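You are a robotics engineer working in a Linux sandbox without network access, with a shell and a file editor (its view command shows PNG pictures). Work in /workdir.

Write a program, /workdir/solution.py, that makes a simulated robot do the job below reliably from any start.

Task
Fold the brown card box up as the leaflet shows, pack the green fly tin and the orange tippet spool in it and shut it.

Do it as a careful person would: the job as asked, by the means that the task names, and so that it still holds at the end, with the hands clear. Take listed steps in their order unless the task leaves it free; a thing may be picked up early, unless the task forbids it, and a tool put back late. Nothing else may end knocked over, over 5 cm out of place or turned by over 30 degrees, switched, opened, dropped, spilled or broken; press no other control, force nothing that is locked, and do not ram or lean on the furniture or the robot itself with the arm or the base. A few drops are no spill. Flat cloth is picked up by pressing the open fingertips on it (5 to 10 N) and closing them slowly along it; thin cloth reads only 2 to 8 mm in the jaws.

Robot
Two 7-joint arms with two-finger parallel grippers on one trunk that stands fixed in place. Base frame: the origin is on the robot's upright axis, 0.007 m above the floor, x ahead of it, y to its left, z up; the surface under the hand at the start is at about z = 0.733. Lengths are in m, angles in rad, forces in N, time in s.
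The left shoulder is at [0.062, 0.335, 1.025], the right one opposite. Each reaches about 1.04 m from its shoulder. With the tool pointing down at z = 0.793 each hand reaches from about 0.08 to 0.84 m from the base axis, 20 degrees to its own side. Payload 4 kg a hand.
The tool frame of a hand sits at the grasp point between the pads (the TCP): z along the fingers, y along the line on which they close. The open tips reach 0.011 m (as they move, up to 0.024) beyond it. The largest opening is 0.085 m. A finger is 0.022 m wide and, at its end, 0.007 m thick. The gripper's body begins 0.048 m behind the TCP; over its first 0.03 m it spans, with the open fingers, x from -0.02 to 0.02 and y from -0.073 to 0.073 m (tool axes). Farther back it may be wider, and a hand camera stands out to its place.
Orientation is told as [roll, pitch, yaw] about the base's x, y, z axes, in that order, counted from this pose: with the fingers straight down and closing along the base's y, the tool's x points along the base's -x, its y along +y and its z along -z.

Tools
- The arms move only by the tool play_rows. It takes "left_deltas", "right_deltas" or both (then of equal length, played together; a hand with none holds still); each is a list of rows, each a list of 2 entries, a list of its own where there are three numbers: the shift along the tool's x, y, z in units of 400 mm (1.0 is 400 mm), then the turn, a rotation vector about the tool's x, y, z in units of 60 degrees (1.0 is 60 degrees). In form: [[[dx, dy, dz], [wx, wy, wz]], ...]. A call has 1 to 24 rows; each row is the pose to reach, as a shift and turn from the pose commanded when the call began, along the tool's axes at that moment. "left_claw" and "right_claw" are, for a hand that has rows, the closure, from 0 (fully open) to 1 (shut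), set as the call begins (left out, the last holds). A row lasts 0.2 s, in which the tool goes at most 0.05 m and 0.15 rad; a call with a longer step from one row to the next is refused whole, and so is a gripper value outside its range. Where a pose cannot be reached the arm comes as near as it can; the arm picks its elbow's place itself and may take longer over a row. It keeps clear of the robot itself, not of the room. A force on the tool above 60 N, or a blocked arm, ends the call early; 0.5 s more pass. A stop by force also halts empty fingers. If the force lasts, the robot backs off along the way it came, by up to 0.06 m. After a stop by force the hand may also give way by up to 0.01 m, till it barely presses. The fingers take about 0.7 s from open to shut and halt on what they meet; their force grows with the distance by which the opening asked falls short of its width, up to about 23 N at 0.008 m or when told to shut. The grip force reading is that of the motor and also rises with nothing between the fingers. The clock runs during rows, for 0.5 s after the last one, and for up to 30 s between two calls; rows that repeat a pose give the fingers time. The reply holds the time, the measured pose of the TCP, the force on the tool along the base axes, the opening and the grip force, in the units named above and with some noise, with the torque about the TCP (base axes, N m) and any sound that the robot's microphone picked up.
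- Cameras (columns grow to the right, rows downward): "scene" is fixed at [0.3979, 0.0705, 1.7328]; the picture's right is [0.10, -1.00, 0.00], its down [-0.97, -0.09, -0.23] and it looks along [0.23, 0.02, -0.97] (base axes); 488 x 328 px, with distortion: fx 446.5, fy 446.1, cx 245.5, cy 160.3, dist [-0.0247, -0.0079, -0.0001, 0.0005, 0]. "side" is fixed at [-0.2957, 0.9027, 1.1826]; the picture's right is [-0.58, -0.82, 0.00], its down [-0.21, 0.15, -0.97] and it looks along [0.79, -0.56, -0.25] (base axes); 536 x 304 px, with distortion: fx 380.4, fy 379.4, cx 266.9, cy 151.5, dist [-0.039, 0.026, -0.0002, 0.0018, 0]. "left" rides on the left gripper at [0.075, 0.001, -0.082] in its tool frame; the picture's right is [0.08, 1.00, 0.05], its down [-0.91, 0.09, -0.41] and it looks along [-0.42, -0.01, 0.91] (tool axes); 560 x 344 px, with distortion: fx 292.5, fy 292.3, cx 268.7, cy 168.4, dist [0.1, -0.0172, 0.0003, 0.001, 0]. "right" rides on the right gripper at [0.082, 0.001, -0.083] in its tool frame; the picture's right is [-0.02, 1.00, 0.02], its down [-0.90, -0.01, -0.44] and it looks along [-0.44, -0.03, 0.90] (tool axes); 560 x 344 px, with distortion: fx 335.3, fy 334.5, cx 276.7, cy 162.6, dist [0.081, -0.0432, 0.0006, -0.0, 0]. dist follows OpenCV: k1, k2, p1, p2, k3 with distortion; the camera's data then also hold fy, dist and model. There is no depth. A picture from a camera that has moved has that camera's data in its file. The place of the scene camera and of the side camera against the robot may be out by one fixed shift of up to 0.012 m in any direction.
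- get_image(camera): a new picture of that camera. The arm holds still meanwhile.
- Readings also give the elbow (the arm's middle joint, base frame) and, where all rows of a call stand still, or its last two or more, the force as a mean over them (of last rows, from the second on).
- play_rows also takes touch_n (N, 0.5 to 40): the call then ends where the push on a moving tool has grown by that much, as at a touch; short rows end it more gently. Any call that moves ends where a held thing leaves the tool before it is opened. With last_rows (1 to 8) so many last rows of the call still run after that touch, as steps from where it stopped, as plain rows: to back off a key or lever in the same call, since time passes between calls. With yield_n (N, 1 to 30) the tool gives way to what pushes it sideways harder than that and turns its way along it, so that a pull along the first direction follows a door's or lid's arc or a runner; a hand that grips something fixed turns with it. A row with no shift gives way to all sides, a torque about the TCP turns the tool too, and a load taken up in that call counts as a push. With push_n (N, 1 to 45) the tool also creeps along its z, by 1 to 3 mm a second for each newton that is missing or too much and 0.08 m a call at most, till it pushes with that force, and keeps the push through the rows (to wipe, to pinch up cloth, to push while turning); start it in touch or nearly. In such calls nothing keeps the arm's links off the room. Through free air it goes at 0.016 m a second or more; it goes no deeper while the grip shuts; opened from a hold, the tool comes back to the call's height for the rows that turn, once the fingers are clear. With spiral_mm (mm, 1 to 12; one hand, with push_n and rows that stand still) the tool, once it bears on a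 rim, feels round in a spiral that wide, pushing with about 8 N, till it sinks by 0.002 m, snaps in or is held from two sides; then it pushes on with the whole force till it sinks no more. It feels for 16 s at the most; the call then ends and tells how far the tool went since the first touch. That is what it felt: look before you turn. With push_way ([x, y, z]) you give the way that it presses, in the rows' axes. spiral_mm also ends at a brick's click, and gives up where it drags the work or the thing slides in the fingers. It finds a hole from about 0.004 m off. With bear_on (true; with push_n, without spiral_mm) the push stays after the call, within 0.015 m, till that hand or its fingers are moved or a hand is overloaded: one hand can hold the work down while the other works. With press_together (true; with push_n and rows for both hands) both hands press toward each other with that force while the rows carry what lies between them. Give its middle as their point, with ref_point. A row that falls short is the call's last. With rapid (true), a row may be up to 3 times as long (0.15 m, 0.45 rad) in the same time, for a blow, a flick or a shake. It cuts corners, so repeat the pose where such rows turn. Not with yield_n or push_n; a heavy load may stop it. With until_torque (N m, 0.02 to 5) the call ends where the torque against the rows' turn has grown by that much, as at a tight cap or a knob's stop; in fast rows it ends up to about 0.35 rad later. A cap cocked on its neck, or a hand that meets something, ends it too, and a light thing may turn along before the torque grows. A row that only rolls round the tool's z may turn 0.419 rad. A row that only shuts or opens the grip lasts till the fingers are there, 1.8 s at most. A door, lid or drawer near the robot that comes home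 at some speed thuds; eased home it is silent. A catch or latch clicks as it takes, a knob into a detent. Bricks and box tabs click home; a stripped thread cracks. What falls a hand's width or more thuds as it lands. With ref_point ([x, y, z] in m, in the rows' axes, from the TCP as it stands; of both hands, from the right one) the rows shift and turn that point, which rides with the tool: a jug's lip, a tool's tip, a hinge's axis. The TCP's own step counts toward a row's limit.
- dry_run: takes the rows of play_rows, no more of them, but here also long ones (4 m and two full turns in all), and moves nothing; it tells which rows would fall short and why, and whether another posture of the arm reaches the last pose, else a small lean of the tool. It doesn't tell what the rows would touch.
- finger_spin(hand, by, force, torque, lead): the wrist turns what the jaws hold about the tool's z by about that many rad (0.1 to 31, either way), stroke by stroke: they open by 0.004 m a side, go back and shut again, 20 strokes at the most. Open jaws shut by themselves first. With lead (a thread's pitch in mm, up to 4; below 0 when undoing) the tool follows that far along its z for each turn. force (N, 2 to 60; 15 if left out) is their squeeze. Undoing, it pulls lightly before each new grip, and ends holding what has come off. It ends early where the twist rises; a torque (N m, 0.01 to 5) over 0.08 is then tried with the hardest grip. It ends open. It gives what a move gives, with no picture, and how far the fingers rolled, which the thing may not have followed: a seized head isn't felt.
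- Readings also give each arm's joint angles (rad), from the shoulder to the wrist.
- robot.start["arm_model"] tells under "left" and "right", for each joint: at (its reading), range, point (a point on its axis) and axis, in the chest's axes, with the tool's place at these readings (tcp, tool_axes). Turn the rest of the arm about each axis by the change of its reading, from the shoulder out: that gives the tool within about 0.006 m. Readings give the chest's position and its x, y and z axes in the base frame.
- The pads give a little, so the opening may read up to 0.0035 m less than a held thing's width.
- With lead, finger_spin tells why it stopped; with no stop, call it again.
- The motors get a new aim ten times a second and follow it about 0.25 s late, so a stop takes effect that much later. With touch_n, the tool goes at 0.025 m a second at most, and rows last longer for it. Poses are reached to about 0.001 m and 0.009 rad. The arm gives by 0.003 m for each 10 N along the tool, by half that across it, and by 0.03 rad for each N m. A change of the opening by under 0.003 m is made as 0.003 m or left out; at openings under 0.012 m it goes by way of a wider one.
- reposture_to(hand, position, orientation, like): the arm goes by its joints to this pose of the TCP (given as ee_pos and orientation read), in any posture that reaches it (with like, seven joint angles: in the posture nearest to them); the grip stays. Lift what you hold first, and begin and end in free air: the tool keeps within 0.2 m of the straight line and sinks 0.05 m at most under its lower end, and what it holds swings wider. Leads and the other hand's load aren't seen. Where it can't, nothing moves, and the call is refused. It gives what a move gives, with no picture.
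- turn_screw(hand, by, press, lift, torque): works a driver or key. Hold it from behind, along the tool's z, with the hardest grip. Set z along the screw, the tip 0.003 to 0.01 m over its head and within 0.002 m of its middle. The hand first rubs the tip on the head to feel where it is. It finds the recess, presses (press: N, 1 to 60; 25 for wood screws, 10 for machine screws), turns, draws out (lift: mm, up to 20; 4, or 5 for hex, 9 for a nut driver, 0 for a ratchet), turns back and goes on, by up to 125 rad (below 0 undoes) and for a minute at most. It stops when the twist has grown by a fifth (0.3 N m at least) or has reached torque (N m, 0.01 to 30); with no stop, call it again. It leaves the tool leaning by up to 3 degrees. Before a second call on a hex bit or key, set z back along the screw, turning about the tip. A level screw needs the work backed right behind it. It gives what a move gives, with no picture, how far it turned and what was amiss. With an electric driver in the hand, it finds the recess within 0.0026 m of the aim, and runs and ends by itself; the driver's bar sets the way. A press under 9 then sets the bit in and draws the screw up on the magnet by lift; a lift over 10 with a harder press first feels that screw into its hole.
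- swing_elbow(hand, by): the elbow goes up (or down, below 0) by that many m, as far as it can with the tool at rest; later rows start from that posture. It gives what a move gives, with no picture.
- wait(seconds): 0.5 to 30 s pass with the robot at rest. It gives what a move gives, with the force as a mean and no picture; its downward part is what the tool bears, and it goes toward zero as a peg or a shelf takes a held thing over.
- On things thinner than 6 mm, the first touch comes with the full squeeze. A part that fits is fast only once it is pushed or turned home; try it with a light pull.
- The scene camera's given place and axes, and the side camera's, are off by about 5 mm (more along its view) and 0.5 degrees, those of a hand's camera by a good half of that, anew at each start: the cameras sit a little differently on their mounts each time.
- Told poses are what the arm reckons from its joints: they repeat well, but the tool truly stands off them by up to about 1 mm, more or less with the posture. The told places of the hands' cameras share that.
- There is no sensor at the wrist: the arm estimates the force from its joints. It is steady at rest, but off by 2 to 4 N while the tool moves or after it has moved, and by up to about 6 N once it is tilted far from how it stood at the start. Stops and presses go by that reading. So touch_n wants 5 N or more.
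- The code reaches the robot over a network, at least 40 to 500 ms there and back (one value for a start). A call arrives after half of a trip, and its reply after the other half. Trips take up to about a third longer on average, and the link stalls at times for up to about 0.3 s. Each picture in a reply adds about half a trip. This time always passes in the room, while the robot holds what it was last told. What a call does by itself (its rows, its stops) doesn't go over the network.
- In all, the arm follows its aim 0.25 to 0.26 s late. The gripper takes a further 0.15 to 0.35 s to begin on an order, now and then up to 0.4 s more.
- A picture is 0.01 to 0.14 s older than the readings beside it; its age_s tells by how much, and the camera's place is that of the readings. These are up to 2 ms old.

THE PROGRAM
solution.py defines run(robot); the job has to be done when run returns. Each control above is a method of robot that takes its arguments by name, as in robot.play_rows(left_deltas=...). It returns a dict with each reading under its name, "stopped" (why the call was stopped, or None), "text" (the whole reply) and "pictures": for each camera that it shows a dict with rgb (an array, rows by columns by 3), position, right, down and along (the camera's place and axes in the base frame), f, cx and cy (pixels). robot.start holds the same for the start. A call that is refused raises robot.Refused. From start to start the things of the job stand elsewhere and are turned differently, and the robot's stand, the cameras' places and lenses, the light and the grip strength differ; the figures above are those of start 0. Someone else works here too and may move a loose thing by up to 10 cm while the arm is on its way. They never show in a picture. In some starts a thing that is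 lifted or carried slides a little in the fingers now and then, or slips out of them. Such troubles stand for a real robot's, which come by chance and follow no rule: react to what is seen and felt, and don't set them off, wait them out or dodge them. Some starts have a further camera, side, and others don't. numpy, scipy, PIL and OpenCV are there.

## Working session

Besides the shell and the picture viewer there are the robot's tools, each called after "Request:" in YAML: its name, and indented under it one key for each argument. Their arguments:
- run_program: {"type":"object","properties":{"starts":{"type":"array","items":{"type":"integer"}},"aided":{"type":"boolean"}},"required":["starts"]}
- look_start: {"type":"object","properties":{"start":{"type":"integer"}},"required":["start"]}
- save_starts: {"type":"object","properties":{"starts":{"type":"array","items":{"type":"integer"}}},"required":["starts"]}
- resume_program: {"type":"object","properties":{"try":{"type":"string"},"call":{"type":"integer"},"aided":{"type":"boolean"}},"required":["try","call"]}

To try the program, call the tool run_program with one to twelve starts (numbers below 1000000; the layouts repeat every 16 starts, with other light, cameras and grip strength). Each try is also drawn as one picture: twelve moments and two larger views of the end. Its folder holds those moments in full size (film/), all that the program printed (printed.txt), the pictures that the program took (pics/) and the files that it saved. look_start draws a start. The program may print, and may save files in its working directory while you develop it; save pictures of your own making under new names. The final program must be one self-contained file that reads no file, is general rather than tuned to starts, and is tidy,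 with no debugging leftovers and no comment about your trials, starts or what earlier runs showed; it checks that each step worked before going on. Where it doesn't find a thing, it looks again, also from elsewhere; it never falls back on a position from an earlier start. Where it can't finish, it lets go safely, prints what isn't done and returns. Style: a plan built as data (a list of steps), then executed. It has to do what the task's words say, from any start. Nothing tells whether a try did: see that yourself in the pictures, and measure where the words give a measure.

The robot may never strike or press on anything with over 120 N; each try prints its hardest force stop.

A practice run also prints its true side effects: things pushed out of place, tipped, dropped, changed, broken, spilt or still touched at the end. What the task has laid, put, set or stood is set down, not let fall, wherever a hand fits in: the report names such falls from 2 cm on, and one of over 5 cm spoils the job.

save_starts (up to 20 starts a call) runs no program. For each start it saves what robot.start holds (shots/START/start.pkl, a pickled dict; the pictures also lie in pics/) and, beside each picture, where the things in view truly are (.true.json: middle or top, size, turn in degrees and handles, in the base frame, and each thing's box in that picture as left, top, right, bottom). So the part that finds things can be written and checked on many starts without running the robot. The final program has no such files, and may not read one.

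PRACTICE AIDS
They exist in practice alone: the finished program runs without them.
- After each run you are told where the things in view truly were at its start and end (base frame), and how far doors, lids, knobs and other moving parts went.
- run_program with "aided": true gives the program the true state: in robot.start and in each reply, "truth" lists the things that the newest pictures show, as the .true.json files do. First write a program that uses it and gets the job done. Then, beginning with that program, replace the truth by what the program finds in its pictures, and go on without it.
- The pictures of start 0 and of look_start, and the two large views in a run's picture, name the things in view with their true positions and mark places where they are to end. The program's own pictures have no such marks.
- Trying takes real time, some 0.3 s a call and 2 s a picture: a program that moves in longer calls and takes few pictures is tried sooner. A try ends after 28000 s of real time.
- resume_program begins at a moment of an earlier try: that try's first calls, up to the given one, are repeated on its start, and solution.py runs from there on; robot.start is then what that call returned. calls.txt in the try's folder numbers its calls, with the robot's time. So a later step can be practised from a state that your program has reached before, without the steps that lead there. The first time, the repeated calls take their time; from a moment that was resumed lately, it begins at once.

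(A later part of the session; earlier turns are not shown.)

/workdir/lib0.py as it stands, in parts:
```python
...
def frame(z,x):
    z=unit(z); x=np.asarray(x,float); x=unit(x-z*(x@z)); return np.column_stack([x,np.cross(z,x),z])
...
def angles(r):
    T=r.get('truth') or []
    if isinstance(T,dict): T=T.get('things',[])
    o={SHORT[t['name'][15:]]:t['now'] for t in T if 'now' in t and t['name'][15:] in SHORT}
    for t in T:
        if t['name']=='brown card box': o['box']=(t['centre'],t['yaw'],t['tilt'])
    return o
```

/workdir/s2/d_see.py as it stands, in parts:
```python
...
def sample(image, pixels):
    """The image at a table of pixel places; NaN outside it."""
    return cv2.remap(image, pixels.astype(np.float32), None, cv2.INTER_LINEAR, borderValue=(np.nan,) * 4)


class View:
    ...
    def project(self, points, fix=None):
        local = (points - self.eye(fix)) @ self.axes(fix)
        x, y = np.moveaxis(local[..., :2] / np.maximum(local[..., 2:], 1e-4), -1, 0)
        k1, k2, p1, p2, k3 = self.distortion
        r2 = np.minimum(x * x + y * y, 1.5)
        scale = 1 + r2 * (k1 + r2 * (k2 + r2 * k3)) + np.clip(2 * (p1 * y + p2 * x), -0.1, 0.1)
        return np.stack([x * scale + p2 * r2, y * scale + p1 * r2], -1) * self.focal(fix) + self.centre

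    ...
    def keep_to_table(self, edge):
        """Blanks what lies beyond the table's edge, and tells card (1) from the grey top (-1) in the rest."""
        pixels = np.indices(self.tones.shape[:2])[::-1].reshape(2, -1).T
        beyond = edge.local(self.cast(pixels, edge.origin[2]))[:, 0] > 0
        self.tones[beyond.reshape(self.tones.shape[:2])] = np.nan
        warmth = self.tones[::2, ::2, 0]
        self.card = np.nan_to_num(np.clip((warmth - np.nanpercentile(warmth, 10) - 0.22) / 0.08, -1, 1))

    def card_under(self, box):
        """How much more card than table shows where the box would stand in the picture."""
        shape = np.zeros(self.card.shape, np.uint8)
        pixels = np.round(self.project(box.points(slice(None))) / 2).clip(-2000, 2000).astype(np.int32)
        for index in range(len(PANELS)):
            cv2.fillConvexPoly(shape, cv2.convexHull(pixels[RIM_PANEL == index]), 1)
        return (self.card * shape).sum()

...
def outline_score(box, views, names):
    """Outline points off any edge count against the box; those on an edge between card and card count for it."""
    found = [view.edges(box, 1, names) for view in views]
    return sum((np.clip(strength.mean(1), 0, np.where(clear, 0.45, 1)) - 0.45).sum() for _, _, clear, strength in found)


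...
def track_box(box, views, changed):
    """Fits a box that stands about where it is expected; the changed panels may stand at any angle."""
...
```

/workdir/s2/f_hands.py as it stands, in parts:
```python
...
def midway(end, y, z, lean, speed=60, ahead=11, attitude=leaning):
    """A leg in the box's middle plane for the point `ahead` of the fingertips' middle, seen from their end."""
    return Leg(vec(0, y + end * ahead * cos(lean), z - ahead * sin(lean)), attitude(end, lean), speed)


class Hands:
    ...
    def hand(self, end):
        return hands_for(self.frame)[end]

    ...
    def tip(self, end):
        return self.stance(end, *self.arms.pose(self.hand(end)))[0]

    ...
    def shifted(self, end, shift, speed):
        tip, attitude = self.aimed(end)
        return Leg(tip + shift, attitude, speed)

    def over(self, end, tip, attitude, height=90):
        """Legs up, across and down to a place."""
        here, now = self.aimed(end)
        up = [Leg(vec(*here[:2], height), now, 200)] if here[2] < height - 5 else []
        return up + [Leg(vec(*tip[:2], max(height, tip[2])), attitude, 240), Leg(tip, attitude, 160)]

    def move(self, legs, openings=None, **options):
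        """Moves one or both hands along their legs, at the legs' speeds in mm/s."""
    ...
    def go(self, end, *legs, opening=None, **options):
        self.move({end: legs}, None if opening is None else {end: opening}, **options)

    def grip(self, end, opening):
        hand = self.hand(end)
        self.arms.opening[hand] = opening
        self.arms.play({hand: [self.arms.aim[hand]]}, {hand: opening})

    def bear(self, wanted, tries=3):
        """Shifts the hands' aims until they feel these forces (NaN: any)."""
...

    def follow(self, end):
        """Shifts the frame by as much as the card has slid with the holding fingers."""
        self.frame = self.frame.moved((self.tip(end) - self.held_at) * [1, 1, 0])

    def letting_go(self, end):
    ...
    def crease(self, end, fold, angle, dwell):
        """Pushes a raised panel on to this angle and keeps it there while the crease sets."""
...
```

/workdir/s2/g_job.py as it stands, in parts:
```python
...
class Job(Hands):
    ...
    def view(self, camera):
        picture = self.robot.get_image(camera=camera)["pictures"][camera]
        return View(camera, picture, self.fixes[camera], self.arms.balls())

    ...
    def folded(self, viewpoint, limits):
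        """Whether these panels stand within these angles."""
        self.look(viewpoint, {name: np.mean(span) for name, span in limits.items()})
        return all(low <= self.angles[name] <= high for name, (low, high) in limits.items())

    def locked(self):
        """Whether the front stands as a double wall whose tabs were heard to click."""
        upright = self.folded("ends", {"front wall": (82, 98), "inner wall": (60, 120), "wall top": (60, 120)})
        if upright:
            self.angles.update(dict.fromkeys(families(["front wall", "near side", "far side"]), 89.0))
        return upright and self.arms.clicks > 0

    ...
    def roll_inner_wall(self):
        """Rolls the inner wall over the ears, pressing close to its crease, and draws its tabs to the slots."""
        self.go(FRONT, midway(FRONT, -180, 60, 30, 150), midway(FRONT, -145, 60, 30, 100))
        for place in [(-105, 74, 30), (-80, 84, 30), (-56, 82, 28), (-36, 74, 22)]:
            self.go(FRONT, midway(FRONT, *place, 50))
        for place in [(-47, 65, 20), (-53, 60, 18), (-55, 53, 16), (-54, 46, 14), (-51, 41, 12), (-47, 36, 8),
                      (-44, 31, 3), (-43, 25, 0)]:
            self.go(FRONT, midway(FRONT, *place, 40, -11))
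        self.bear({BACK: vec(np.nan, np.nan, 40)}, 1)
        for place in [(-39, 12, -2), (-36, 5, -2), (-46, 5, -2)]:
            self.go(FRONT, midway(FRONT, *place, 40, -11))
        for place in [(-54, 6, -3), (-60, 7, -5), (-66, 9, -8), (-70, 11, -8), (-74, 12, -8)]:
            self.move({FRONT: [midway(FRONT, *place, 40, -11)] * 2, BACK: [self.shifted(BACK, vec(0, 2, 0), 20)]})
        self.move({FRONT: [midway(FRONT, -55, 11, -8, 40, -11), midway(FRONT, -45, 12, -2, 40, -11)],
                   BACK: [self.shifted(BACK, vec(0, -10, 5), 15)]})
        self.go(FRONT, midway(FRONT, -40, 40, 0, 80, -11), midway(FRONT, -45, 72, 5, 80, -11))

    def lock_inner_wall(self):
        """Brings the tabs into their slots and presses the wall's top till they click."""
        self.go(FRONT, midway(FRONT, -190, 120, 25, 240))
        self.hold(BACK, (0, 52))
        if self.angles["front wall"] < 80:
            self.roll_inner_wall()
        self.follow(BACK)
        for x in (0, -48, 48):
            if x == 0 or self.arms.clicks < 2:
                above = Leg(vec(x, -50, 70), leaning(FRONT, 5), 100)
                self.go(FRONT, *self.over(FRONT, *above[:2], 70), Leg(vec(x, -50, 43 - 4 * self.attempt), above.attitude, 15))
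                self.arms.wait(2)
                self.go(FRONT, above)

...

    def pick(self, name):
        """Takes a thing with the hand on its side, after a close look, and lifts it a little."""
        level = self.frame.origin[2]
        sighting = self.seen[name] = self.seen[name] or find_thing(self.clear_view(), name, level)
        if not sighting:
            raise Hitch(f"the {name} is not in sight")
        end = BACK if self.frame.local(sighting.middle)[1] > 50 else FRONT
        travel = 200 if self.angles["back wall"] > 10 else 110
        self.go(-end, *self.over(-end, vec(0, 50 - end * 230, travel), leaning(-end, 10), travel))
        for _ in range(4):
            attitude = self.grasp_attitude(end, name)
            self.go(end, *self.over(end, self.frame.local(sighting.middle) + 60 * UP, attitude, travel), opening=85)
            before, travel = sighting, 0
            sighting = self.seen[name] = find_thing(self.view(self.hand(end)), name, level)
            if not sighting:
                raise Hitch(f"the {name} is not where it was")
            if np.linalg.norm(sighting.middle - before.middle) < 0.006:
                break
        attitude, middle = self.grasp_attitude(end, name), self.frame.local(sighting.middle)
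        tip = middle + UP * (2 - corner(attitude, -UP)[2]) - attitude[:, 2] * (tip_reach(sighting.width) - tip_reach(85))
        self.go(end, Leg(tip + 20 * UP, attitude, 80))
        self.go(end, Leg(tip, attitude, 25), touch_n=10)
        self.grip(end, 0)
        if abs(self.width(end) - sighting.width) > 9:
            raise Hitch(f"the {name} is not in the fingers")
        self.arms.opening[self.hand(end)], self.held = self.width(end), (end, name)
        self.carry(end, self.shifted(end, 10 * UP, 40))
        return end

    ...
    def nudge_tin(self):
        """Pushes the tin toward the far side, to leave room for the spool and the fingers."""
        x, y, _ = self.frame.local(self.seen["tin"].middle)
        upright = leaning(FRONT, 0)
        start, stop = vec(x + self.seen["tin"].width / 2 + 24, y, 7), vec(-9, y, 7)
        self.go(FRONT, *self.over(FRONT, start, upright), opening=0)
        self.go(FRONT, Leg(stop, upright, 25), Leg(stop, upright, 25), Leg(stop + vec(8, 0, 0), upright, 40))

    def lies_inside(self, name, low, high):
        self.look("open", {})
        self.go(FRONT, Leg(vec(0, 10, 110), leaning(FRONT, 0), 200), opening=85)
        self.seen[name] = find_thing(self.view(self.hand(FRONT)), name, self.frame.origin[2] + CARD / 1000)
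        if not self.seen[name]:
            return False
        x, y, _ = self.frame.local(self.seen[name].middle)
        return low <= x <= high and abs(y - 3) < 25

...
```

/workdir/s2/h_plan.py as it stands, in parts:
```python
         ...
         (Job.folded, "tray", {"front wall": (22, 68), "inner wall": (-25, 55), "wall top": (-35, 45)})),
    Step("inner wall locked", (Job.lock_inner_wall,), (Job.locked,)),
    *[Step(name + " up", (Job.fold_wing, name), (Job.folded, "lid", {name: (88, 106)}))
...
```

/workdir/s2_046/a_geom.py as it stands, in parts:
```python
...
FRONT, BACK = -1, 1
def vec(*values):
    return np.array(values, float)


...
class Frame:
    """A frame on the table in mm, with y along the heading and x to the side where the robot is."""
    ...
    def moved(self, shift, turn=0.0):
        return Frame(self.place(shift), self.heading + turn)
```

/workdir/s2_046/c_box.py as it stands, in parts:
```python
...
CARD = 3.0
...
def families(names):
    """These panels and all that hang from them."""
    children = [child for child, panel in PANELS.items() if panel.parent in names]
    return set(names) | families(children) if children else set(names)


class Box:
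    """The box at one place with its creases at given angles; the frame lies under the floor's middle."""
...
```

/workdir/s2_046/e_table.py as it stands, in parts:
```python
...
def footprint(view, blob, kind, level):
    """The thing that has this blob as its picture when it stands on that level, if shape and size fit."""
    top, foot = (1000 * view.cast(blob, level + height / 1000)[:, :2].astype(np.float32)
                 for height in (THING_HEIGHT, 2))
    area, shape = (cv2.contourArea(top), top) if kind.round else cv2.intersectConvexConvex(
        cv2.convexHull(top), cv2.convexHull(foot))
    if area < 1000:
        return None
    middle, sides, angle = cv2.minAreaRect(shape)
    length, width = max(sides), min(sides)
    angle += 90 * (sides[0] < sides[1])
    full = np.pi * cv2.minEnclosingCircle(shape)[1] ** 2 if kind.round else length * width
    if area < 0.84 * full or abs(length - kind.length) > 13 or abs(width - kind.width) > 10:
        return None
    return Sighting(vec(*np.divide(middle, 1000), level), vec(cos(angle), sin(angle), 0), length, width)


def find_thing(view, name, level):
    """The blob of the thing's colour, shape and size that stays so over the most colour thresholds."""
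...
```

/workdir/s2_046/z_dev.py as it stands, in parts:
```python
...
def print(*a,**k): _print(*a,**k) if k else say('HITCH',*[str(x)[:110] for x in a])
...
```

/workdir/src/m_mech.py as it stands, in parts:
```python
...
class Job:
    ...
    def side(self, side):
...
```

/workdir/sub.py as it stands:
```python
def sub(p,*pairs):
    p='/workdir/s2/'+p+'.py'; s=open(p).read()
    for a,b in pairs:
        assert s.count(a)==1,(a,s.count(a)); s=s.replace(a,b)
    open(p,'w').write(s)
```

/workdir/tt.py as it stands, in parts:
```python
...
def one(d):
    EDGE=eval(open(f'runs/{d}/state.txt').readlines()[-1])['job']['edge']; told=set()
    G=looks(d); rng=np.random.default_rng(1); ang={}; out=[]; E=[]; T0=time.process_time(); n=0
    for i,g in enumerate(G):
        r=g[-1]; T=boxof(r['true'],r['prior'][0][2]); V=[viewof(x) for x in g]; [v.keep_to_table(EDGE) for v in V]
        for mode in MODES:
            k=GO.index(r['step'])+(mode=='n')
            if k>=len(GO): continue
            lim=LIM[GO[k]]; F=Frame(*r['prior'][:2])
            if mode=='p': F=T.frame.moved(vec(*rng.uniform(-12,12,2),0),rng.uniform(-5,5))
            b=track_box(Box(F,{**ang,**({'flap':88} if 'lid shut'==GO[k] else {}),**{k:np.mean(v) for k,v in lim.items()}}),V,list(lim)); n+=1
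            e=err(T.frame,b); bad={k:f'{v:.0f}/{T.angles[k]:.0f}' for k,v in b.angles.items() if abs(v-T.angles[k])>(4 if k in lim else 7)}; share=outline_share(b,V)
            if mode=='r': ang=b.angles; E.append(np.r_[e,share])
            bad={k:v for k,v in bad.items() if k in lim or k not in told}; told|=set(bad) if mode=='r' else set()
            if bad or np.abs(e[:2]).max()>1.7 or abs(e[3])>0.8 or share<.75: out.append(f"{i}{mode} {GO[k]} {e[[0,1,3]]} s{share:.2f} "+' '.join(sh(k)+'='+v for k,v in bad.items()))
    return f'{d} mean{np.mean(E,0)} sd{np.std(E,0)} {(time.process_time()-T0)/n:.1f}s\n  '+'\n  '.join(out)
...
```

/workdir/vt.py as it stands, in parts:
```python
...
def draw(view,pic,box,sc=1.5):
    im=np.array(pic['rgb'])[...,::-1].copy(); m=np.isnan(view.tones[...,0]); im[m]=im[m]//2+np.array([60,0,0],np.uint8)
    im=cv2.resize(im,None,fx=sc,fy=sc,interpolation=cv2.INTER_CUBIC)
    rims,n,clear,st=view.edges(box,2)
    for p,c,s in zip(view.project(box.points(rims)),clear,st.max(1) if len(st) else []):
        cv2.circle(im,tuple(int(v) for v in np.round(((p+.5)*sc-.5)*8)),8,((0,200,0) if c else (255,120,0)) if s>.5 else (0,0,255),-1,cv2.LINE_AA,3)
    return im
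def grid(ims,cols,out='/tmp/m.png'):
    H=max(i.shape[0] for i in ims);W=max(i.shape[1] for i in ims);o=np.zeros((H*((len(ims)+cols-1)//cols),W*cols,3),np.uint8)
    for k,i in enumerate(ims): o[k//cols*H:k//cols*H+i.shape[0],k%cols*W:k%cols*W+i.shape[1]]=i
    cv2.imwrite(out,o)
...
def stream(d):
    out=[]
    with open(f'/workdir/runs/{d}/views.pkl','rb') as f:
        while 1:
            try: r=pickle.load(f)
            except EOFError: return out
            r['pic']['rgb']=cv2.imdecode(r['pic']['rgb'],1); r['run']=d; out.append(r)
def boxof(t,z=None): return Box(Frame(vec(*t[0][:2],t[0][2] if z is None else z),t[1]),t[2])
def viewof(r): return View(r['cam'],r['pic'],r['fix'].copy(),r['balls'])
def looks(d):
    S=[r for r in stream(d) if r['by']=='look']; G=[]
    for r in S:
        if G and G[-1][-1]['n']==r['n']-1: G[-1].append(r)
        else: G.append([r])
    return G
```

```bash
cd /workdir && cat vt.py && python3 - <<'E'
from vt import *
R=[r for r in recs('047_start0') if r['n'] in (351,357)] if 'recs' in globals() else None
print(R and len(R))
E
```

```text
import pickle,glob,time,sys,json,types
for f in ('a_geom','b_arms','c_box','d_see','e_table'): exec(compile(open(f'/workdir/s2/{f}.py').read(),f,'exec'))
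def arms_of(start,r):
    a=Arms(types.SimpleNamespace(start=start)); a.reading={**start,**r}; return a
PIV={'back wall':(0,64),'front wall':(0,-64),'right side':(91.5,0),'left side':(-91.5,0),'lid flap':(0,237),'lid':(0,119.2),'inner wall':(0,-126.2)}
def flat_truth(T):
    b=T['brown card box'];P=[((0,0),b['centre'])]+[(PIV[k[15:]],t['pivot']) for k,t in T.items() if k[15:] in PIV]
    a=np.array([p[0] for p in P])/1e3;c=np.array([p[1][:2] for p in P]);a=a[:,0]+1j*a[:,1];c=c[:,0]+1j*c[:,1]
    yaw=np.angle(((c-c.mean())*(a-a.mean()).conj()).sum());o=(c-a*np.exp(1j*yaw)).mean()
    return Frame(vec(o.real,o.imag,(b['centre'][2]-0.0015+sum(b['foot_top_z'])-0.003)/3),np.degrees(yaw)+90)
def draw(view,pic,box,sc=1.5):
    im=np.array(pic['rgb'])[...,::-1].copy(); m=np.isnan(view.tones[...,0]); im[m]=im[m]//2+np.array([60,0,0],np.uint8)
    im=cv2.resize(im,None,fx=sc,fy=sc,interpolation=cv2.INTER_CUBIC)
    rims,n,clear,st=view.edges(box,2)
    for p,c,s in zip(view.project(box.points(rims)),clear,st.max(1) if len(st) else []):
        cv2.circle(im,tuple(int(v) for v in np.round(((p+.5)*sc-.5)*8)),8,((0,200,0) if c else (255,120,0)) if s>.5 else (0,0,255),-1,cv2.LINE_AA,3)
    return im
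def grid(ims,cols,out='/tmp/m.png'):
    H=max(i.shape[0] for i in ims);W=max(i.shape[1] for i in ims);o=np.zeros((H*((len(ims)+cols-1)//cols),W*cols,3),np.uint8)
    for k,i in enumerate(ims): o[k//cols*H:k//cols*H+i.shape[0],k%cols*W:k%cols*W+i.shape[1]]=i
    cv2.imwrite(out,o)
def err(T,box): return np.round(np.r_[T.local(box.frame.origin),(box.frame.heading-T.heading+180)%360-180],1)
np.set_printoptions(suppress=True,linewidth=200,precision=2)
def stream(d):
    out=[]
    with open(f'/workdir/runs/{d}/views.pkl','rb') as f:
        while 1:
            try: r=pickle.load(f)
            except EOFError: return out
            r['pic']['rgb']=cv2.imdecode(r['pic']['rgb'],1); r['run']=d; out.append(r)
def boxof(t,z=None): return Box(Frame(vec(*t[0][:2],t[0][2] if z is None else z),t[1]),t[2])
def viewof(r): return View(r['cam'],r['pic'],r['fix'].copy(),r['balls'])
def looks(d):
    S=[r for r in stream(d) if r['by']=='look']; G=[]
    for r in S:
        if G and G[-1][-1]['n']==r['n']-1: G[-1].append(r)
        else: G.append([r])
    return G
None
```

```bash
cd /workdir && python3 - <<'E'
from vt import *
R=[r for r in stream('047_start0') if r['n'] in (351,357)]
ims=[]
for r in R:
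    v=viewof(r); ims.append(np.array(r['pic']['rgb'])[...,::-1].copy())
for r in R:
    v=viewof(r); h=np.nan_to_num(-v.tones[...,2]); ims.append(cv2.applyColorMap(np.clip(h/0.8*255,0,255).astype(np.uint8),cv2.COLORMAP_JET))
grid(ims,2)
E
```

```text
(no output)
```

View /tmp/m.png

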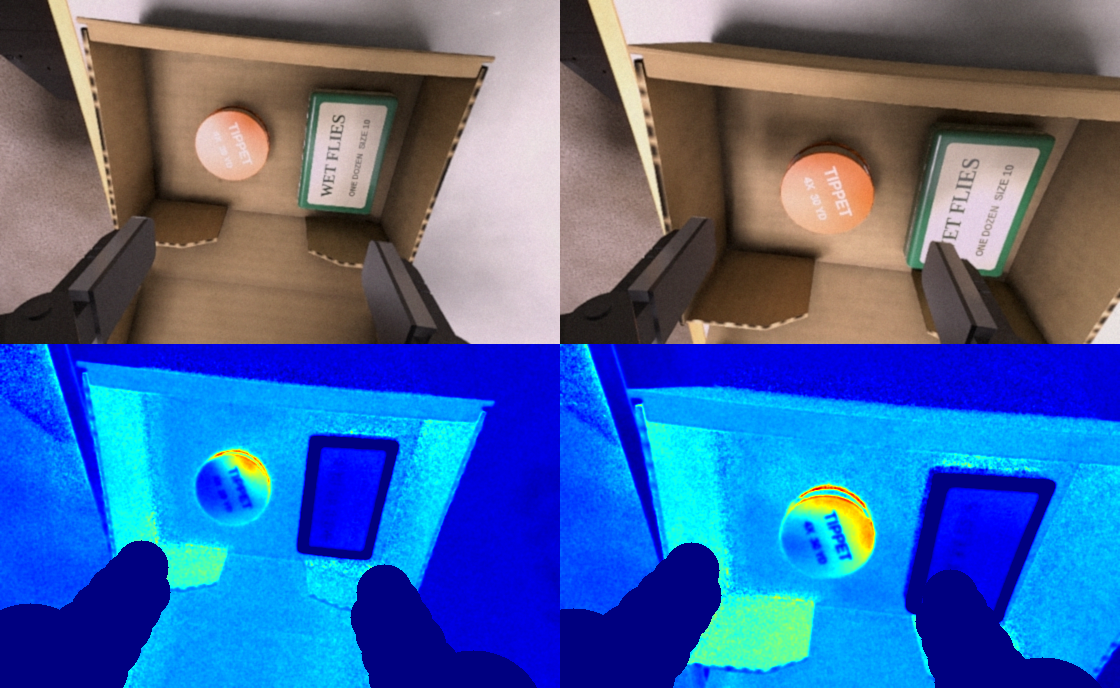

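```bash
cd /workdir && cat > ft.py <<'E'
from vt import *
import multiprocessing as mp, os
NM={'tin':'green fly tin','spool':'orange tippet spool'}
def one(d):
    out=[];E=[]
    for r in stream(d):
        if r['by'] not in ('pick','lies_inside','search','clear_view') or not r.get('T'): continue
        for name in NM:
            t=r['T'].get(NM[name])
            if not t or t['n']!=r['n']: continue
            v=viewof(r); c=np.array(t['centre']); px=v.project(c[None]+np.array([[a,b,0] for a in(-.035,.035) for b in (-.035,.035)]))
            if not np.isfinite(sample(v.tones,px[None])).all(): continue
            level=r['prior'][0][2]+(0.003 if r['by']=='lies_inside' else 0)
            if r['step']=='blank found': level=c[2]-0.008
            s=find_thing(v,name,level)
            e=1000*np.linalg.norm((s.middle-c)[:2]) if s else 99
            E.append(e)
            if e>(12 if r['cam']=='scene' else 4.5) or abs(s.width-1000*min(t['size'][:2]))>6: out.append(f"{d} {r['n']} {r['by']} {r['cam']} {name} e={e:.1f} "+(f"{s.length:.0f}x{s.width:.0f}/{1000*min(t['size'][:2]):.0f}" if s else ''))
    return out,E
D=[os.path.basename(os.path.dirname(p)) for p in sorted(glob.glob('runs/*/views.pkl'))]
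A=[]
for o,E in mp.Pool(2).imap(one,D):
    A+=E
    if o: print('\n'.join(o))
print(len(D),len(A),np.median(A))
E
python3 ft.py
python3 - <<'E'
from sub import sub
sub('e_table',('''    kind, found = THINGS[name], []
    hue = np.nan_to_num(kind.hue * view.tones[..., 2], nan=-1)
    for threshold in np.arange(0.2 if kind.round else -0.1, 0.6, 0.02):
        mask = (hue > threshold).astype(np.uint8)
        if kind.round:
            mask = cv2.medianBlur(mask, 5)
        for blob in''','''    kind, found = THINGS[name], []
    for mask in kind.masks(view.tones):
        for blob in'''),
('''Kind = namedtuple("Kind", "hue length width round")
Sighting = namedtuple("Sighting", "middle way length width")
THINGS = {"tin": Kind(1, 80, 50, False), "spool": Kind(-1, 53, 53, True)}
''','''def green_masks(tones):
    return [(tones[..., 2] > threshold).astype(np.uint8) for threshold in np.arange(-0.1, 0.6, 0.02)]


def orange_masks(tones):
    """By hue alone, and by hue and brightness together, as glare bleaches the hue."""
    hue, red = -tones[..., 2], tones[..., 1] - tones[..., 2]
    masks = [hue > threshold for threshold in np.arange(0.2, 0.6, 0.02)]
    masks += [(red + hue > threshold) & (hue > 0.04) for threshold in np.arange(5.2, 5.9, 0.04)]
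    return [cv2.medianBlur(mask.astype(np.uint8), 5) for mask in masks]


Kind = namedtuple("Kind", "masks length width round")
Sighting = namedtuple("Sighting", "middle way length width")
THINGS = {"tin": Kind(green_masks, 80, 50, False), "spool": Kind(orange_masks, 53, 53, True)}
'''))
E
echo; python3 ft.py
```

```text
045_start4 3 clear_view scene tin e=12.2 79x51/49
045_start6 3 clear_view scene tin e=18.8 79x49/47
045_start6 3 clear_view scene spool e=25.5 55x50/55
046_start13 3 clear_view scene tin e=14.7 76x51/46
046_start13 3 clear_view scene spool e=15.0 55x53/56
046_start14 3 clear_view scene tin e=25.1 85x56/53
046_start14 3 clear_view scene spool e=21.8 50x50/55
046_start16 3 clear_view scene tin e=99.0 
046_start16 3 clear_view scene spool e=13.7 50x48/51
046_start4 3 clear_view scene tin e=12.2 79x51/49
046_start8 3 clear_view scene spool e=14.3 54x52/55
047_start0 351 lies_inside left spool e=99.0 
047_start0 357 pick left tin e=5.4 84x51/54
047_start0 357 pick left spool e=99.0 
047_start0 363 lies_inside left spool e=99.0 
047_start0 369 pick left tin e=5.4 84x51/54
047_start0 369 pick left spool e=99.0 
047_start0 375 lies_inside left spool e=99.0 
047_start5 3 clear_view scene tin e=6.9 81x53/47
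40 231 2.2000380670766035

043_start0 20 pick right spool e=2.6 49x44/51
043_start2 3 clear_view scene spool e=4.3 60x60/53
043_start3 3 clear_view scene spool e=4.9 49x46/56
044_start2 3 clear_view scene spool e=4.3 60x60/53
044_start3 3 clear_view scene spool e=4.9 49x46/56
045_start3 3 clear_view scene spool e=4.9 49x46/56
045_start4 3 clear_view scene tin e=12.2 79x51/49
045_start6 3 clear_view scene tin e=18.8 79x49/47
045_start6 3 clear_view scene spool e=23.3 59x57/55
046_start11 3 clear_view scene spool e=3.8 63x60/53
046_start13 3 clear_view scene tin e=14.7 76x51/46
046_start13 3 clear_view scene spool e=12.7 63x59/56
046_start14 3 clear_view scene tin e=25.1 85x56/53
046_start14 3 clear_view scene spool e=22.8 65x62/55
046_start16 3 clear_view scene tin e=99.0 
046_start16 3 clear_view scene spool e=13.1 54x51/51
046_start4 3 clear_view scene tin e=12.2 79x51/49
046_start8 3 clear_view scene spool e=13.6 60x58/55
047_start0 336 pick right spool e=2.0 48x43/51
047_start0 357 pick left tin e=5.4 84x51/54
047_start0 369 pick left tin e=5.4 84x51/54
047_start12 3 clear_view scene spool e=7.5 50x48/56
047_start2 3 clear_view scene spool e=4.3 60x60/53
047_start5 3 clear_view scene tin e=6.9 81x53/47
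40 231 2.1087845373250795
```

```bash
cd /workdir && python3 - <<'E'
from sub import sub
sub('e_table',('''def green_masks(tones):
    return [(tones[..., 2] > threshold).astype(np.uint8) for threshold in np.arange(-0.1, 0.6, 0.02)]


def orange_masks(tones):
    """By hue alone, and by hue and brightness together, as glare bleaches the hue."""
    hue, red = -tones[..., 2], tones[..., 1] - tones[..., 2]
    masks = [hue > threshold for threshold in np.arange(0.2, 0.6, 0.02)]
    masks += [(red + hue > threshold) & (hue > 0.04) for threshold in np.arange(5.2, 5.9, 0.04)]
    return [cv2.medianBlur(mask.astype(np.uint8), 5) for mask in masks]


Kind = namedtuple("Kind", "masks length width round")
Sighting = namedtuple("Sighting", "middle way length width")
THINGS = {"tin": Kind(green_masks, 80, 50, False), "spool": Kind(orange_masks, 53, 53, True)}
''','''def green(tones):
    return [tones[..., 2] > threshold for threshold in np.arange(-0.1, 0.6, 0.02)]


def orange(tones):
    return [-tones[..., 2] > threshold for threshold in np.arange(0.2, 0.6, 0.02)]


def orange_in_glare(tones):
    glow = np.where(tones[..., 2] < -0.04, tones[..., 1] - 2 * tones[..., 2], 0)
    return [glow > threshold for threshold in np.arange(5.0, 5.9, 0.03)]


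Kind = namedtuple("Kind", "colours length width round")
Sighting = namedtuple("Sighting", "middle way length width")
THINGS = {"tin": Kind([green], 80, 50, False), "spool": Kind([orange, orange_in_glare], 53, 53, True)}
'''),
('''    kind, found = THINGS[name], []
    for mask in kind.masks(view.tones):
        for blob in cv2.findContours(mask, cv2.RETR_LIST, cv2.CHAIN_APPROX_SIMPLE)[0]:
            if len(blob) > 10 and cv2.contourArea(blob, oriented=True) < -10:
                found.append(footprint(view, cv2.convexHull(blob)[:, 0], kind, level))
    found = [sighting for sighting in found if sighting]
    groups = [[other for other in found if np.linalg.norm(other.middle - one.middle) < 0.008] for one in found]
    group = max(groups, key=len, default=[])
    return group[len(group) // 2] if len(group) > 2 else None
''','''    kind = THINGS[name]
    for colour in kind.colours:
        found = [footprint(view, blob, kind, level) for mask in colour(view.tones) for blob in blobs(mask, kind.round)]
        found = [sighting for sighting in found if sighting]
        groups = [[other for other in found if np.linalg.norm(other.middle - one.middle) < 0.008] for one in found]
        group = max(groups, key=len, default=[])
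        if len(group) > 2:
            return group[len(group) // 2]
    return None
'''),
('''def find_thing(view''','''def blobs(mask, smoothed):
    """The convex hulls of the mask's patches."""
    mask = cv2.medianBlur(mask.astype(np.uint8), 5 if smoothed else 1)
    return [cv2.convexHull(rim)[:, 0] for rim in cv2.findContours(mask, cv2.RETR_LIST, cv2.CHAIN_APPROX_SIMPLE)[0]
            if len(rim) > 10 and cv2.contourArea(rim, oriented=True) < -10]


def find_thing(view'''))
E
python3 ft.py
python3 - <<'E'
from vt import *
r=[r for r in stream('046_start16') if r['n']==3][0]
v=viewof(r); c=np.array(r['T']['green fly tin']['centre']); p=v.project(c[None])[0].astype(int)
im=np.array(r['pic']['rgb'])[...,::-1]; h=cv2.applyColorMap(np.clip((np.nan_to_num(v.tones[...,2])+.2)/0.8*255,0,255).astype(np.uint8),cv2.COLORMAP_JET)
cr=lambda a: cv2.resize(a[max(p[1]-35,0):p[1]+35,max(p[0]-35,0):p[0]+35],None,fx=6,fy=6,interpolation=0)
grid([cr(im),cr(h)],2)
E
grep found runs/046_start16/log.txt | head
```

```text
045_start4 3 clear_view scene tin e=12.2 79x51/49
045_start6 3 clear_view scene tin e=18.8 79x49/47
045_start6 3 clear_view scene spool e=25.5 55x50/55
046_start13 3 clear_view scene tin e=14.7 76x51/46
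046_start13 3 clear_view scene spool e=15.0 55x53/56
046_start14 3 clear_view scene tin e=25.1 85x56/53
046_start14 3 clear_view scene spool e=21.8 50x50/55
046_start16 3 clear_view scene tin e=99.0 
046_start16 3 clear_view scene spool e=13.7 50x48/51
046_start4 3 clear_view scene tin e=12.2 79x51/49
046_start8 3 clear_view scene spool e=14.3 54x52/55
047_start0 357 pick left tin e=5.4 84x51/54
047_start0 369 pick left tin e=5.4 84x51/54
047_start5 3 clear_view scene tin e=6.9 81x53/47
40 231 2.1878504234548446
== 0 blank found (call 0)
   found tin scene [-174 -274 89 57] [-175 -275 86 54]
   found spool scene [35 310 50 48] [35 311 51 51]
   found spool right [35 314 55 50] [35 311 51 51]
   found tin left [-111 -460 86 53] [-110 -462 86 54]
   found tin left [-123 -457 84 52] [-122 -458 86 54]
   found tin left [-123 -457 84 52] [-122 -458 86 54]
   found tin left [-27 7 84 53] [-27 5 86 54]
   found tin left [-48 7 85 51] [-48 4 86 54]
   found spool right [14 360 49 49] [14 359 51 51]
```

View /tmp/m.png

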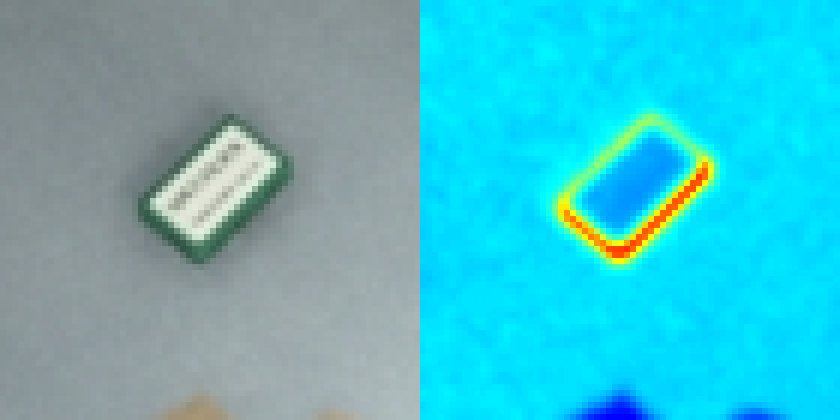

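```bash
cd /workdir && python3 - <<'E'
from sub import sub
sub('e_table',('abs(length - kind.length) > 13 or abs(width - kind.width) > 10','abs(length / kind.length - 1) > 0.24 or abs(width / kind.width - 1) > 0.24'),('Kind([green], 80, 50','Kind([green], 81, 52'))
from vt import *
d='047_start15'
EDGE=eval(open(f'runs/{d}/state.txt').readlines()[-1])['job']['edge']
g=[g for g in looks(d) if g[-1]['step']=='inner wall locked'][0]
V=[viewof(x) for x in g]; [v.keep_to_table(EDGE) for v in V]
r=g[-1]; F=Frame(*r['prior'][:2]); b0=Box(F,{**r['prior'][2],'front wall':90,'wall top':90,'inner wall':90})
b=track_box(b0,V,['front wall','inner wall','wall top']); print({k:round(v) for k,v in b.angles.items() if v})
T=boxof(r['true'],r['prior'][0][2])
for a in (78,81,84,87,90,93):
    x=b.folded({'front wall':a,'wall top':90,'inner wall':90}); print(a,[round(v.card_under(x)/25,1) for v in V],round(outline_score(x,V,families(['front wall'])),1))
grid([draw(v,x['pic'],bb,1.3) for bb in (b,T) for v,x in zip(V,g)],2)
E
```

```text
{'front wall': 81, 'wall top': 96, 'inner wall': 92, 'far side': 92, 'far front ear': 87, 'far back ear': 86, 'near side': 91, 'near front ear': 90, 'near back ear': 94}
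78 [np.float32(252.7), np.float32(770.2)] 4.9
81 [np.float32(253.8), np.float32(770.2)] 19.6
84 [np.float32(254.2), np.float32(770.2)] -13.5
87 [np.float32(254.9), np.float32(770.2)] -5.9
90 [np.float32(255.9), np.float32(770.2)] 12.9
93 [np.float32(256.6), np.float32(770.2)] -5.2
```

View /tmp/m.png

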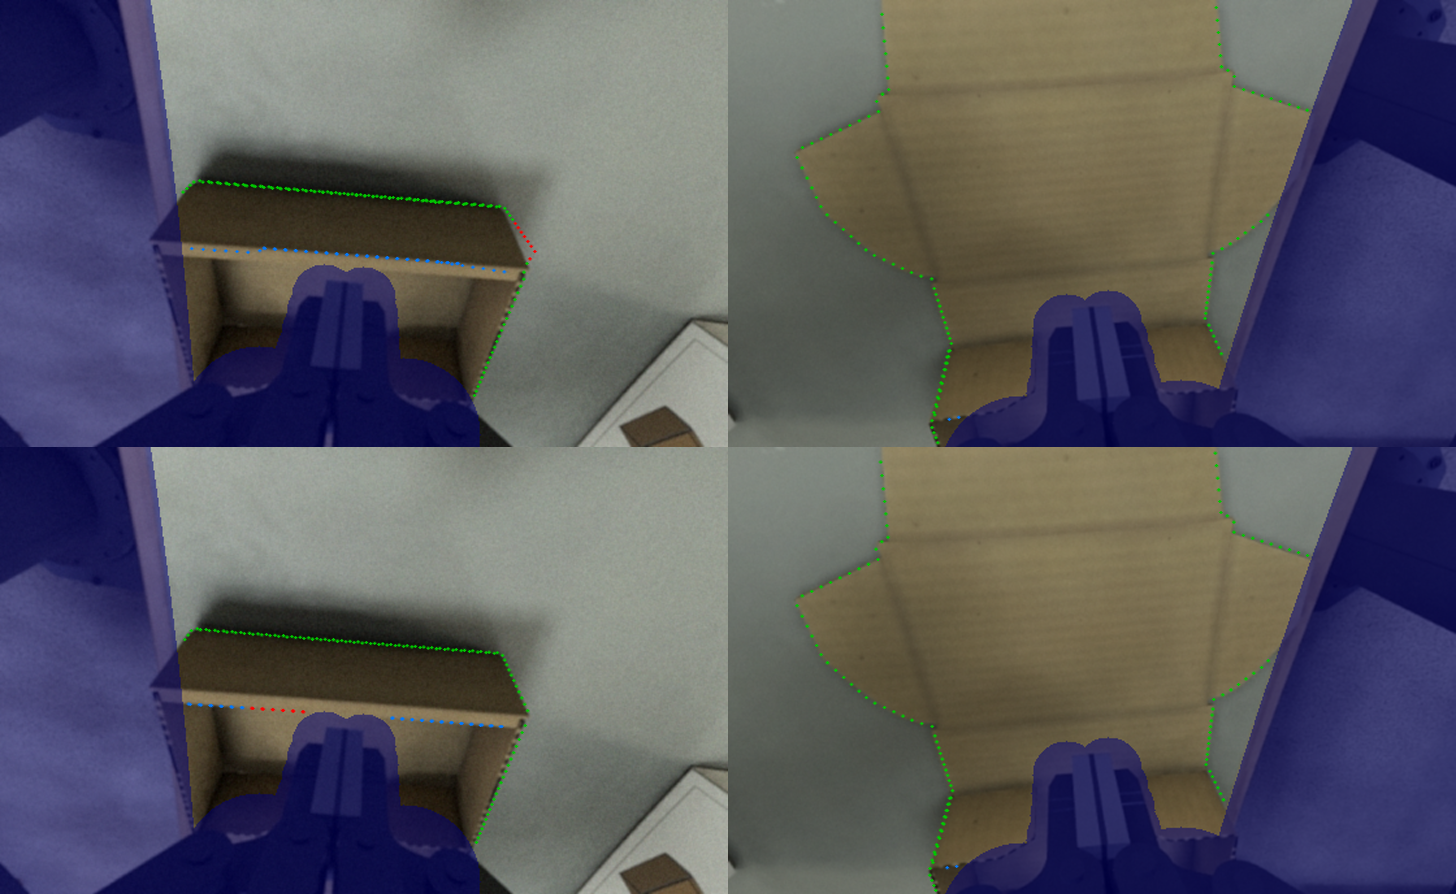

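```bash
cd /workdir && python3 - <<'E'
from sub import sub
sub('g_job',('{"front wall": (82, 98), "inner wall"','{"front wall": (74, 104), "inner wall"'),
('''        """Rolls the inner wall over the ears, pressing close to its crease, and draws its tabs to the slots."""''',
 '''        """Rolls the inner wall over the ears, pressing close to its crease."""'''),
('''        self.bear({BACK: vec(np.nan, np.nan, 40)}, 1)
        for place in [(-39, 12, -2), (-36, 5, -2), (-46, 5, -2)]:
            self.go(FRONT, midway(FRONT, *place, 40, -11))
        for place in [(-54, 6, -3), (-60, 7, -5), (-66, 9, -8), (-70, 11, -8), (-74, 12, -8)]:
            self.move({FRONT: [midway(FRONT, *place, 40, -11)] * 2, BACK: [self.shifted(BACK, vec(0, 2, 0), 20)]})
        self.move({FRONT: [midway(FRONT, -55, 11, -8, 40, -11), midway(FRONT, -45, 12, -2, 40, -11)],
                   BACK: [self.shifted(BACK, vec(0, -10, 5), 15)]})
''','''
    def draw_tabs(self):
        """Draws the inner wall's foot to the slots while the holding hand pulls the other way."""
        def draw(*place):
            self.move({FRONT: [midway(FRONT, *place, 40, -11)] * 2, BACK: [self.shifted(BACK, vec(0, 2, -0.5), 20)]})

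        self.bear({BACK: vec(np.nan, np.nan, 40)}, 1)
        for place in [(-39, 12, -2), (-36, 5, -2), (-46, 5, -2)]:
            self.go(FRONT, midway(FRONT, *place, 40, -11))
        for place in [(-54, 6, -3), (-60, 7, -5), (-66, 9, -8), (-70, 11, -8), (-74, 12, -8)]:
            draw(*place)
        draw(self.slid(BACK)[1] - 71 - 3 * self.attempt, 12, -8)
        self.move({FRONT: [midway(FRONT, -55, 11, -8, 40, -11), midway(FRONT, -45, 12, -2, 40, -11)],
                   BACK: [self.shifted(BACK, vec(0, -12, 8), 15)]})
'''),
('''        if self.angles["front wall"] < 80:
            self.roll_inner_wall()
''','''        if self.angles["front wall"] < 74:
            self.roll_inner_wall()
        else:
            self.go(FRONT, midway(FRONT, -45, 90, 5, 150, -11), midway(FRONT, -39, 40, 0, 60, -11))
        self.draw_tabs()
'''),
('''        self.go(FRONT, *self.over(FRONT, start, upright), opening=0)
''','''        self.grip(FRONT, 0)
        self.go(FRONT, *self.over(FRONT, start, upright))
'''),
('''            sighting = self.seen[name] = find_thing(self.view(self.hand(end)), name, level)
''','''            sighting = self.search(end, name, level)
'''),
('''        self.seen[name] = find_thing(self.view(self.hand(FRONT)), name, self.frame.origin[2] + CARD / 1000)
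        if not self.seen[name]:
''','''        if not self.search(FRONT, name, self.frame.origin[2] + CARD / 1000):
'''),
('''    def pick(self, name):
''','''    def search(self, end, name, level):
        """Looks for a thing under the hand, if need be also from higher up and from either side."""
        self.seen[name] = find_thing(self.view(self.hand(end)), name, level)
        for shift in (vec(50, 0, 70), vec(-70, -30 * end, 20)):
            if not self.seen[name]:
                self.go(end, self.shifted(end, shift, 150))
                self.seen[name] = find_thing(self.view(self.hand(end)), name, level)
        return self.seen[name]

    def pick(self, name):
'''))
sub('f_hands',('''    def follow(self, end):
        """Shifts the frame by as much as the card has slid with the holding fingers."""
        self.frame = self.frame.moved((self.tip(end) - self.held_at) * [1, 1, 0])
''','''    def slid(self, end):
        """How far the card has slid with the holding fingers."""
        return (self.tip(end) - self.held_at) * [1, 1, 0]

    def follow(self, end):
        self.frame = self.frame.moved(self.slid(end))
'''))
E
./B; grep -h -A0 "seen-true" runs/04[67]_*/log.txt | wc -l; for d in runs/04[567]_*; do grep -q DONE $d/log.txt && grep seen-true $d/log.txt | tail -1 | cut -c1-120; done; ./V 047_start2 1; ./V 047_start0 2
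```

```text
561
   seen-true [0.1 -0.3 0.4 -0.2] IW=89/85
   seen-true [0.0 -0.2 1.0 -0.0] IW=89/85
   seen-true [0.0 -0.4 0.7 -0.1] WT=90/94 IW=89/85
   seen-true [-0.1 -0.6 0.5 -0.1] IW=89/85
   seen-true [0.2 0.3 0.6 0.2] BW=84/88 FBE=86/90 NBE=85/90
   seen-true [0.0 -0.5 0.3 -0.1] WT=91/94 IW=89/85
   seen-true [1.1 -1.1 0.5 -0.0]
   seen-true [0.7 -0.7 1.1 -0.1]
   seen-true [1.0 0.1 0.5 0.5]
   seen-true [0.8 0.8 -0.5 -0.3] WT=87/94 IW=89/85
   seen-true [0.2 -1.2 0.6 0.1] flap=85/88 FBE=86/90
   seen-true [0.6 0.4 0.7 -0.2] IW=89/85
   seen-true [0.1 -0.3 -0.3 -0.1]
== 1 blank laid ready (call 15)
#16 44s slide: F[-128.8 -91.9 5.8]f[3 1 10] B[61.0 188.7 6.3]f[1 3 15] box[-49.3 26.1 -0.6 -32.3] 
#17 48s slide: F[-3.8 -139.5 5.9]f[-6 3 12] B[3.8 194.0 6.4]f[6 1 14] box[-19.8 1.1 -0.6 -9.3] 
#18 50s slide: F[22.4 -146.9 6.2]f[-6 6 13] B[-8.7 193.1 6.5]f[6 -4 13] box[-15.4 -2.6 -0.6 -5.1] 
#19 51s let_go: F[22.0 -146.9 16.6]f[1 1 -0] B[-8.3 192.9 16.2]f[1 1 -2] 
   seen-true [0.2 -0.8 0.6 0.2]
#23 58s slide: F[-27.2 -143.0 5.8]f[2 1 13] B[3.0 190.9 6.3]f[1 3 14] 
#24 61s slide: F[-5.4 -142.3 6.1]f[-4 -0 13] B[2.7 192.1 6.6]f[3 -1 14] box[-6.6 -1.8 -0.6 -2.6] 
#25 62s slide: F[8.6 -138.8 5.9]f[-7 -1 13] B[0.1 196.2 6.6]f[4 -2 13] box[-1.7 1.6 -0.6 -0.5] 
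#26 63s let_go: F[9.0 -138.7 15.8]f[1 1 0] B[0.1 196.0 16.4]f[-1 0 -3] 
   !! share 0.92
   seen-true [-0.0 -0.3 0.6 0.2]
== 2 near side up (call 29)
== 2 near side up (call 41)
#42 81s hold: F[-44.5 -5.3 6.5]f[4 -3 14] box[-1.4 -0.3 0.0 -0.2] 
#43 82s bear: F[-44.5 -5.2 6.4]f[2 -5 24] B[0.5 190.8 120.5]f[0 -1 0] 
#44 85s hook: B[99.8 1.6 8.7]f[1 2 8]w73 
#45 86s hook: B[117.8 1.3 6.3]f[-1 -1 -0]w72 
#46 88s hook: B[108.4 1.1 5.6]f[4 -0 0]w74 
#47 90s bear: F[-44.5 -5.2 6.9]f[-9 -2 20] B[107.0 1.1 4.6]f[11 1 3]w76 
#48 90s bear: F[-42.9 -4.9 6.9]f[-10 -2 20] B[106.5 0.9 4.0]f[15 -1 4]w76 
#49 92s hook: B[103.3 0.9 21.6]f[14 1 -0]w76 NS=19 
#50 94s hook: B[89.3 1.1 43.7]f[13 2 7]w76 NS=46 
#51 95s hook: F[-43.5 -4.7 6.7]f[3 -6 24] B[93.0 1.8 42.1]f[4 -1 2]w74 NS=42 
#52 97s lift_edge: B[113.3 1.4 19.0]f[-1 -0 -1]w72 box[-3.1 0.1 0.0 -0.1] NS=20 
#53 98s hook: B[121.7 1.5 8.7]f[-3 -1 -0]w72 
#54 100s hook: B[102.4 2.1 9.0]f[1 1 -0]w72 
#55 101s bear: F[-44.6 -5.1 6.8]f[-10 -1 20] B[101.1 1.5 8.6]f[11 0 3]w75 
#56 103s bear: B[99.9 1.3 8.1]f[14 1 2]w76 
#57 104s bear: 
#58 105s hook: F[-43.5 -5.3 6.9]f[-10 -1 20] B[83.6 1.1 26.6]f[4 -0 0]w74 NS=52 
#59 106s hook: B[67.3 2.1 39.4]f[2 -1 -3]w73 NS=73 
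#60 108s hook: F[-43.7 -5.0 6.8]f[3 -5 25] B[58.8 1.3 44.4]f[1 -1 -3]w73 NS=83 
#61 110s crease: B[58.6 -0.9 37.7]f[2 -0 -2]w31 NS=114 
#62 112s crease: B[43.6 1.5 33.2]f[2 -0 6]w31 NS=136 NFE=-3 NBE=-3 
#63 113s crease: B[41.7 1.1 31.5]f[3 0 9]w31 NS=140 NFE=-10 NBE=-10 
#64 114s crease: NS=142 NFE=-14 NBE=-14 
#65 123s crease: B[40.6 1.7 30.2]f[2 -0 8]w31 NFE=-17 NBE=-17 
#66 124s crease: B[102.4 1.5 74.7]f[-1 -2 -3]w30 NS=84 NFE=-5 NBE=-5 
#67 126s let_go: F[-44.4 -6.1 16.7]f[-2 -0 -2] B[101.7 1.6 84.5]f[-2 -3 -2]w30 
   seen-true [1.1 -0.3 -0.0 -0.0] NFE=-2/-5
#71 132s hold: F[-44.9 -5.0 6.7]f[2 -2 16] box[-1.3 0.3 0.0 -0.0] 
#72 133s bear: F[-44.9 -5.0 6.6]f[2 -4 27] 
#73 136s fold_side: B[97.1 12.7 40.2]f[-2 -0 -1]w30 
#74 136s crease: 
#75 139s crease: B[42.9 1.8 32.6]f[3 1 6]w31 NS=140 NFE=-11 NBE=-11 
#76 140s crease: B[40.8 1.8 30.3]f[6 1 12]w32 NS=144 NFE=-20 NBE=-19 
#77 140s crease: NFE=-24 NBE=-24 
#78 149s crease: B[39.7 2.0 28.9]f[4 1 10]w31 NS=147 NFE=-28 NBE=-28 
#79 151s crease: B[101.6 2.2 74.8]f[-2 -1 -1]w30 NS=87 NFE=-13 NBE=-13 
#80 153s let_go: F[-45.6 -4.9 17.1]f[0 2 1] B[101.8 2.6 84.9]f[-1 -0 -2]w30 
   seen-true [1.0 0.3 -0.0 -0.0]
== 3 far side up (call 83)
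```

```bash
cd /workdir && ./V 046_start16 14 1,14; ./F; grep -n "sweep\[" -B8 -A6 s2/g_job.py | head -5
```

```text
== 14 tin packed (call 316)
#317 570s pick: B[0.5 280.2 199.7]f[2 -2 1] box[0.5 -0.3 -0.6 -0.0] 
#318 574s pick: F[-53.0 -475.2 60.3]f[1 1 -2]w85 tin[-109 -462 8]t0 
   found tin left [-111 -460 86 53] [-110 -462 86 54]
#320 575s pick: F[-110.5 -460.2 60.4]f[1 2 -0]w85 tin[-122 -458 8]t0 
   found tin left [-123 -457 84 52] [-122 -458 86 54]
#322 577s pick: F[-123.2 -457.2 59.8]f[1 -0 0]w85 
   found tin left [-123 -457 84 52] [-122 -458 86 54]
#324 578s pick: F[-122.4 -457.6 31.9]f[0 1 -2]w85 
#325 580s pick: F[-122.6 -457.2 11.0]f[1 0 -0]w85 
#326 581s pick: F[-122.5 -457.0 -1.4]f[1 0 0]w54 
#327 582s pick: F[-123.2 -457.2 12.7]f[2 1 -2]w54 tin[-123 -458 18]t0 
#328 588s pack: F[-26.6 5.0 85.5]f[0 1 -1]w54 tin[-26 4 91]t0 
#329 590s set_down: F[-26.7 5.3 5.2]f[1 1 0]w54 tin[-27 5 11]t0 
s2/f_hands.py: 152: 122
s2/g_job.py: 51: 125
s2/g_job.py: 158: 123
s2/g_job.py: 251: 123
s2/g_job.py: 307: 126
s2/g_job.py: 399: 121
s2/h_plan.py: 11: 126
227-        self.go(end, Leg(vec(side * 60, end * 130, 100), leaning(end, 12), 240), opening=52)
228-        self.hold(-end, (side * 54, -end * 30), 20)
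229-        splay = min(self.angles[name], -10)
230-        behind = leg(60 * sin(splay) - 26, 44 * cos(1.3 * splay), 52, sideways=-4)
231-        sweep = [(44 * sin(splay) - 10, 44 * cos(1.3 * splay)), (-12, 43), (6, 42), (19, 36), (27, 26), (32, 10),Traceback (most recent call last):
  File "/workdir/lint.py", line 2, in <module>
    src=open(sys.argv[1] if len(sys.argv)>1 else 'solution.py').read(); code=compile(src,'s','exec'); tree=ast.parse(src)
        ~~~~^^^^^^^^^^^^^^^^^^^^^^^^^^^^^^^^^^^^^^^^^^^^^^^^^^^
FileNotFoundError: [Errno 2] No such file or directory: '-u'
```

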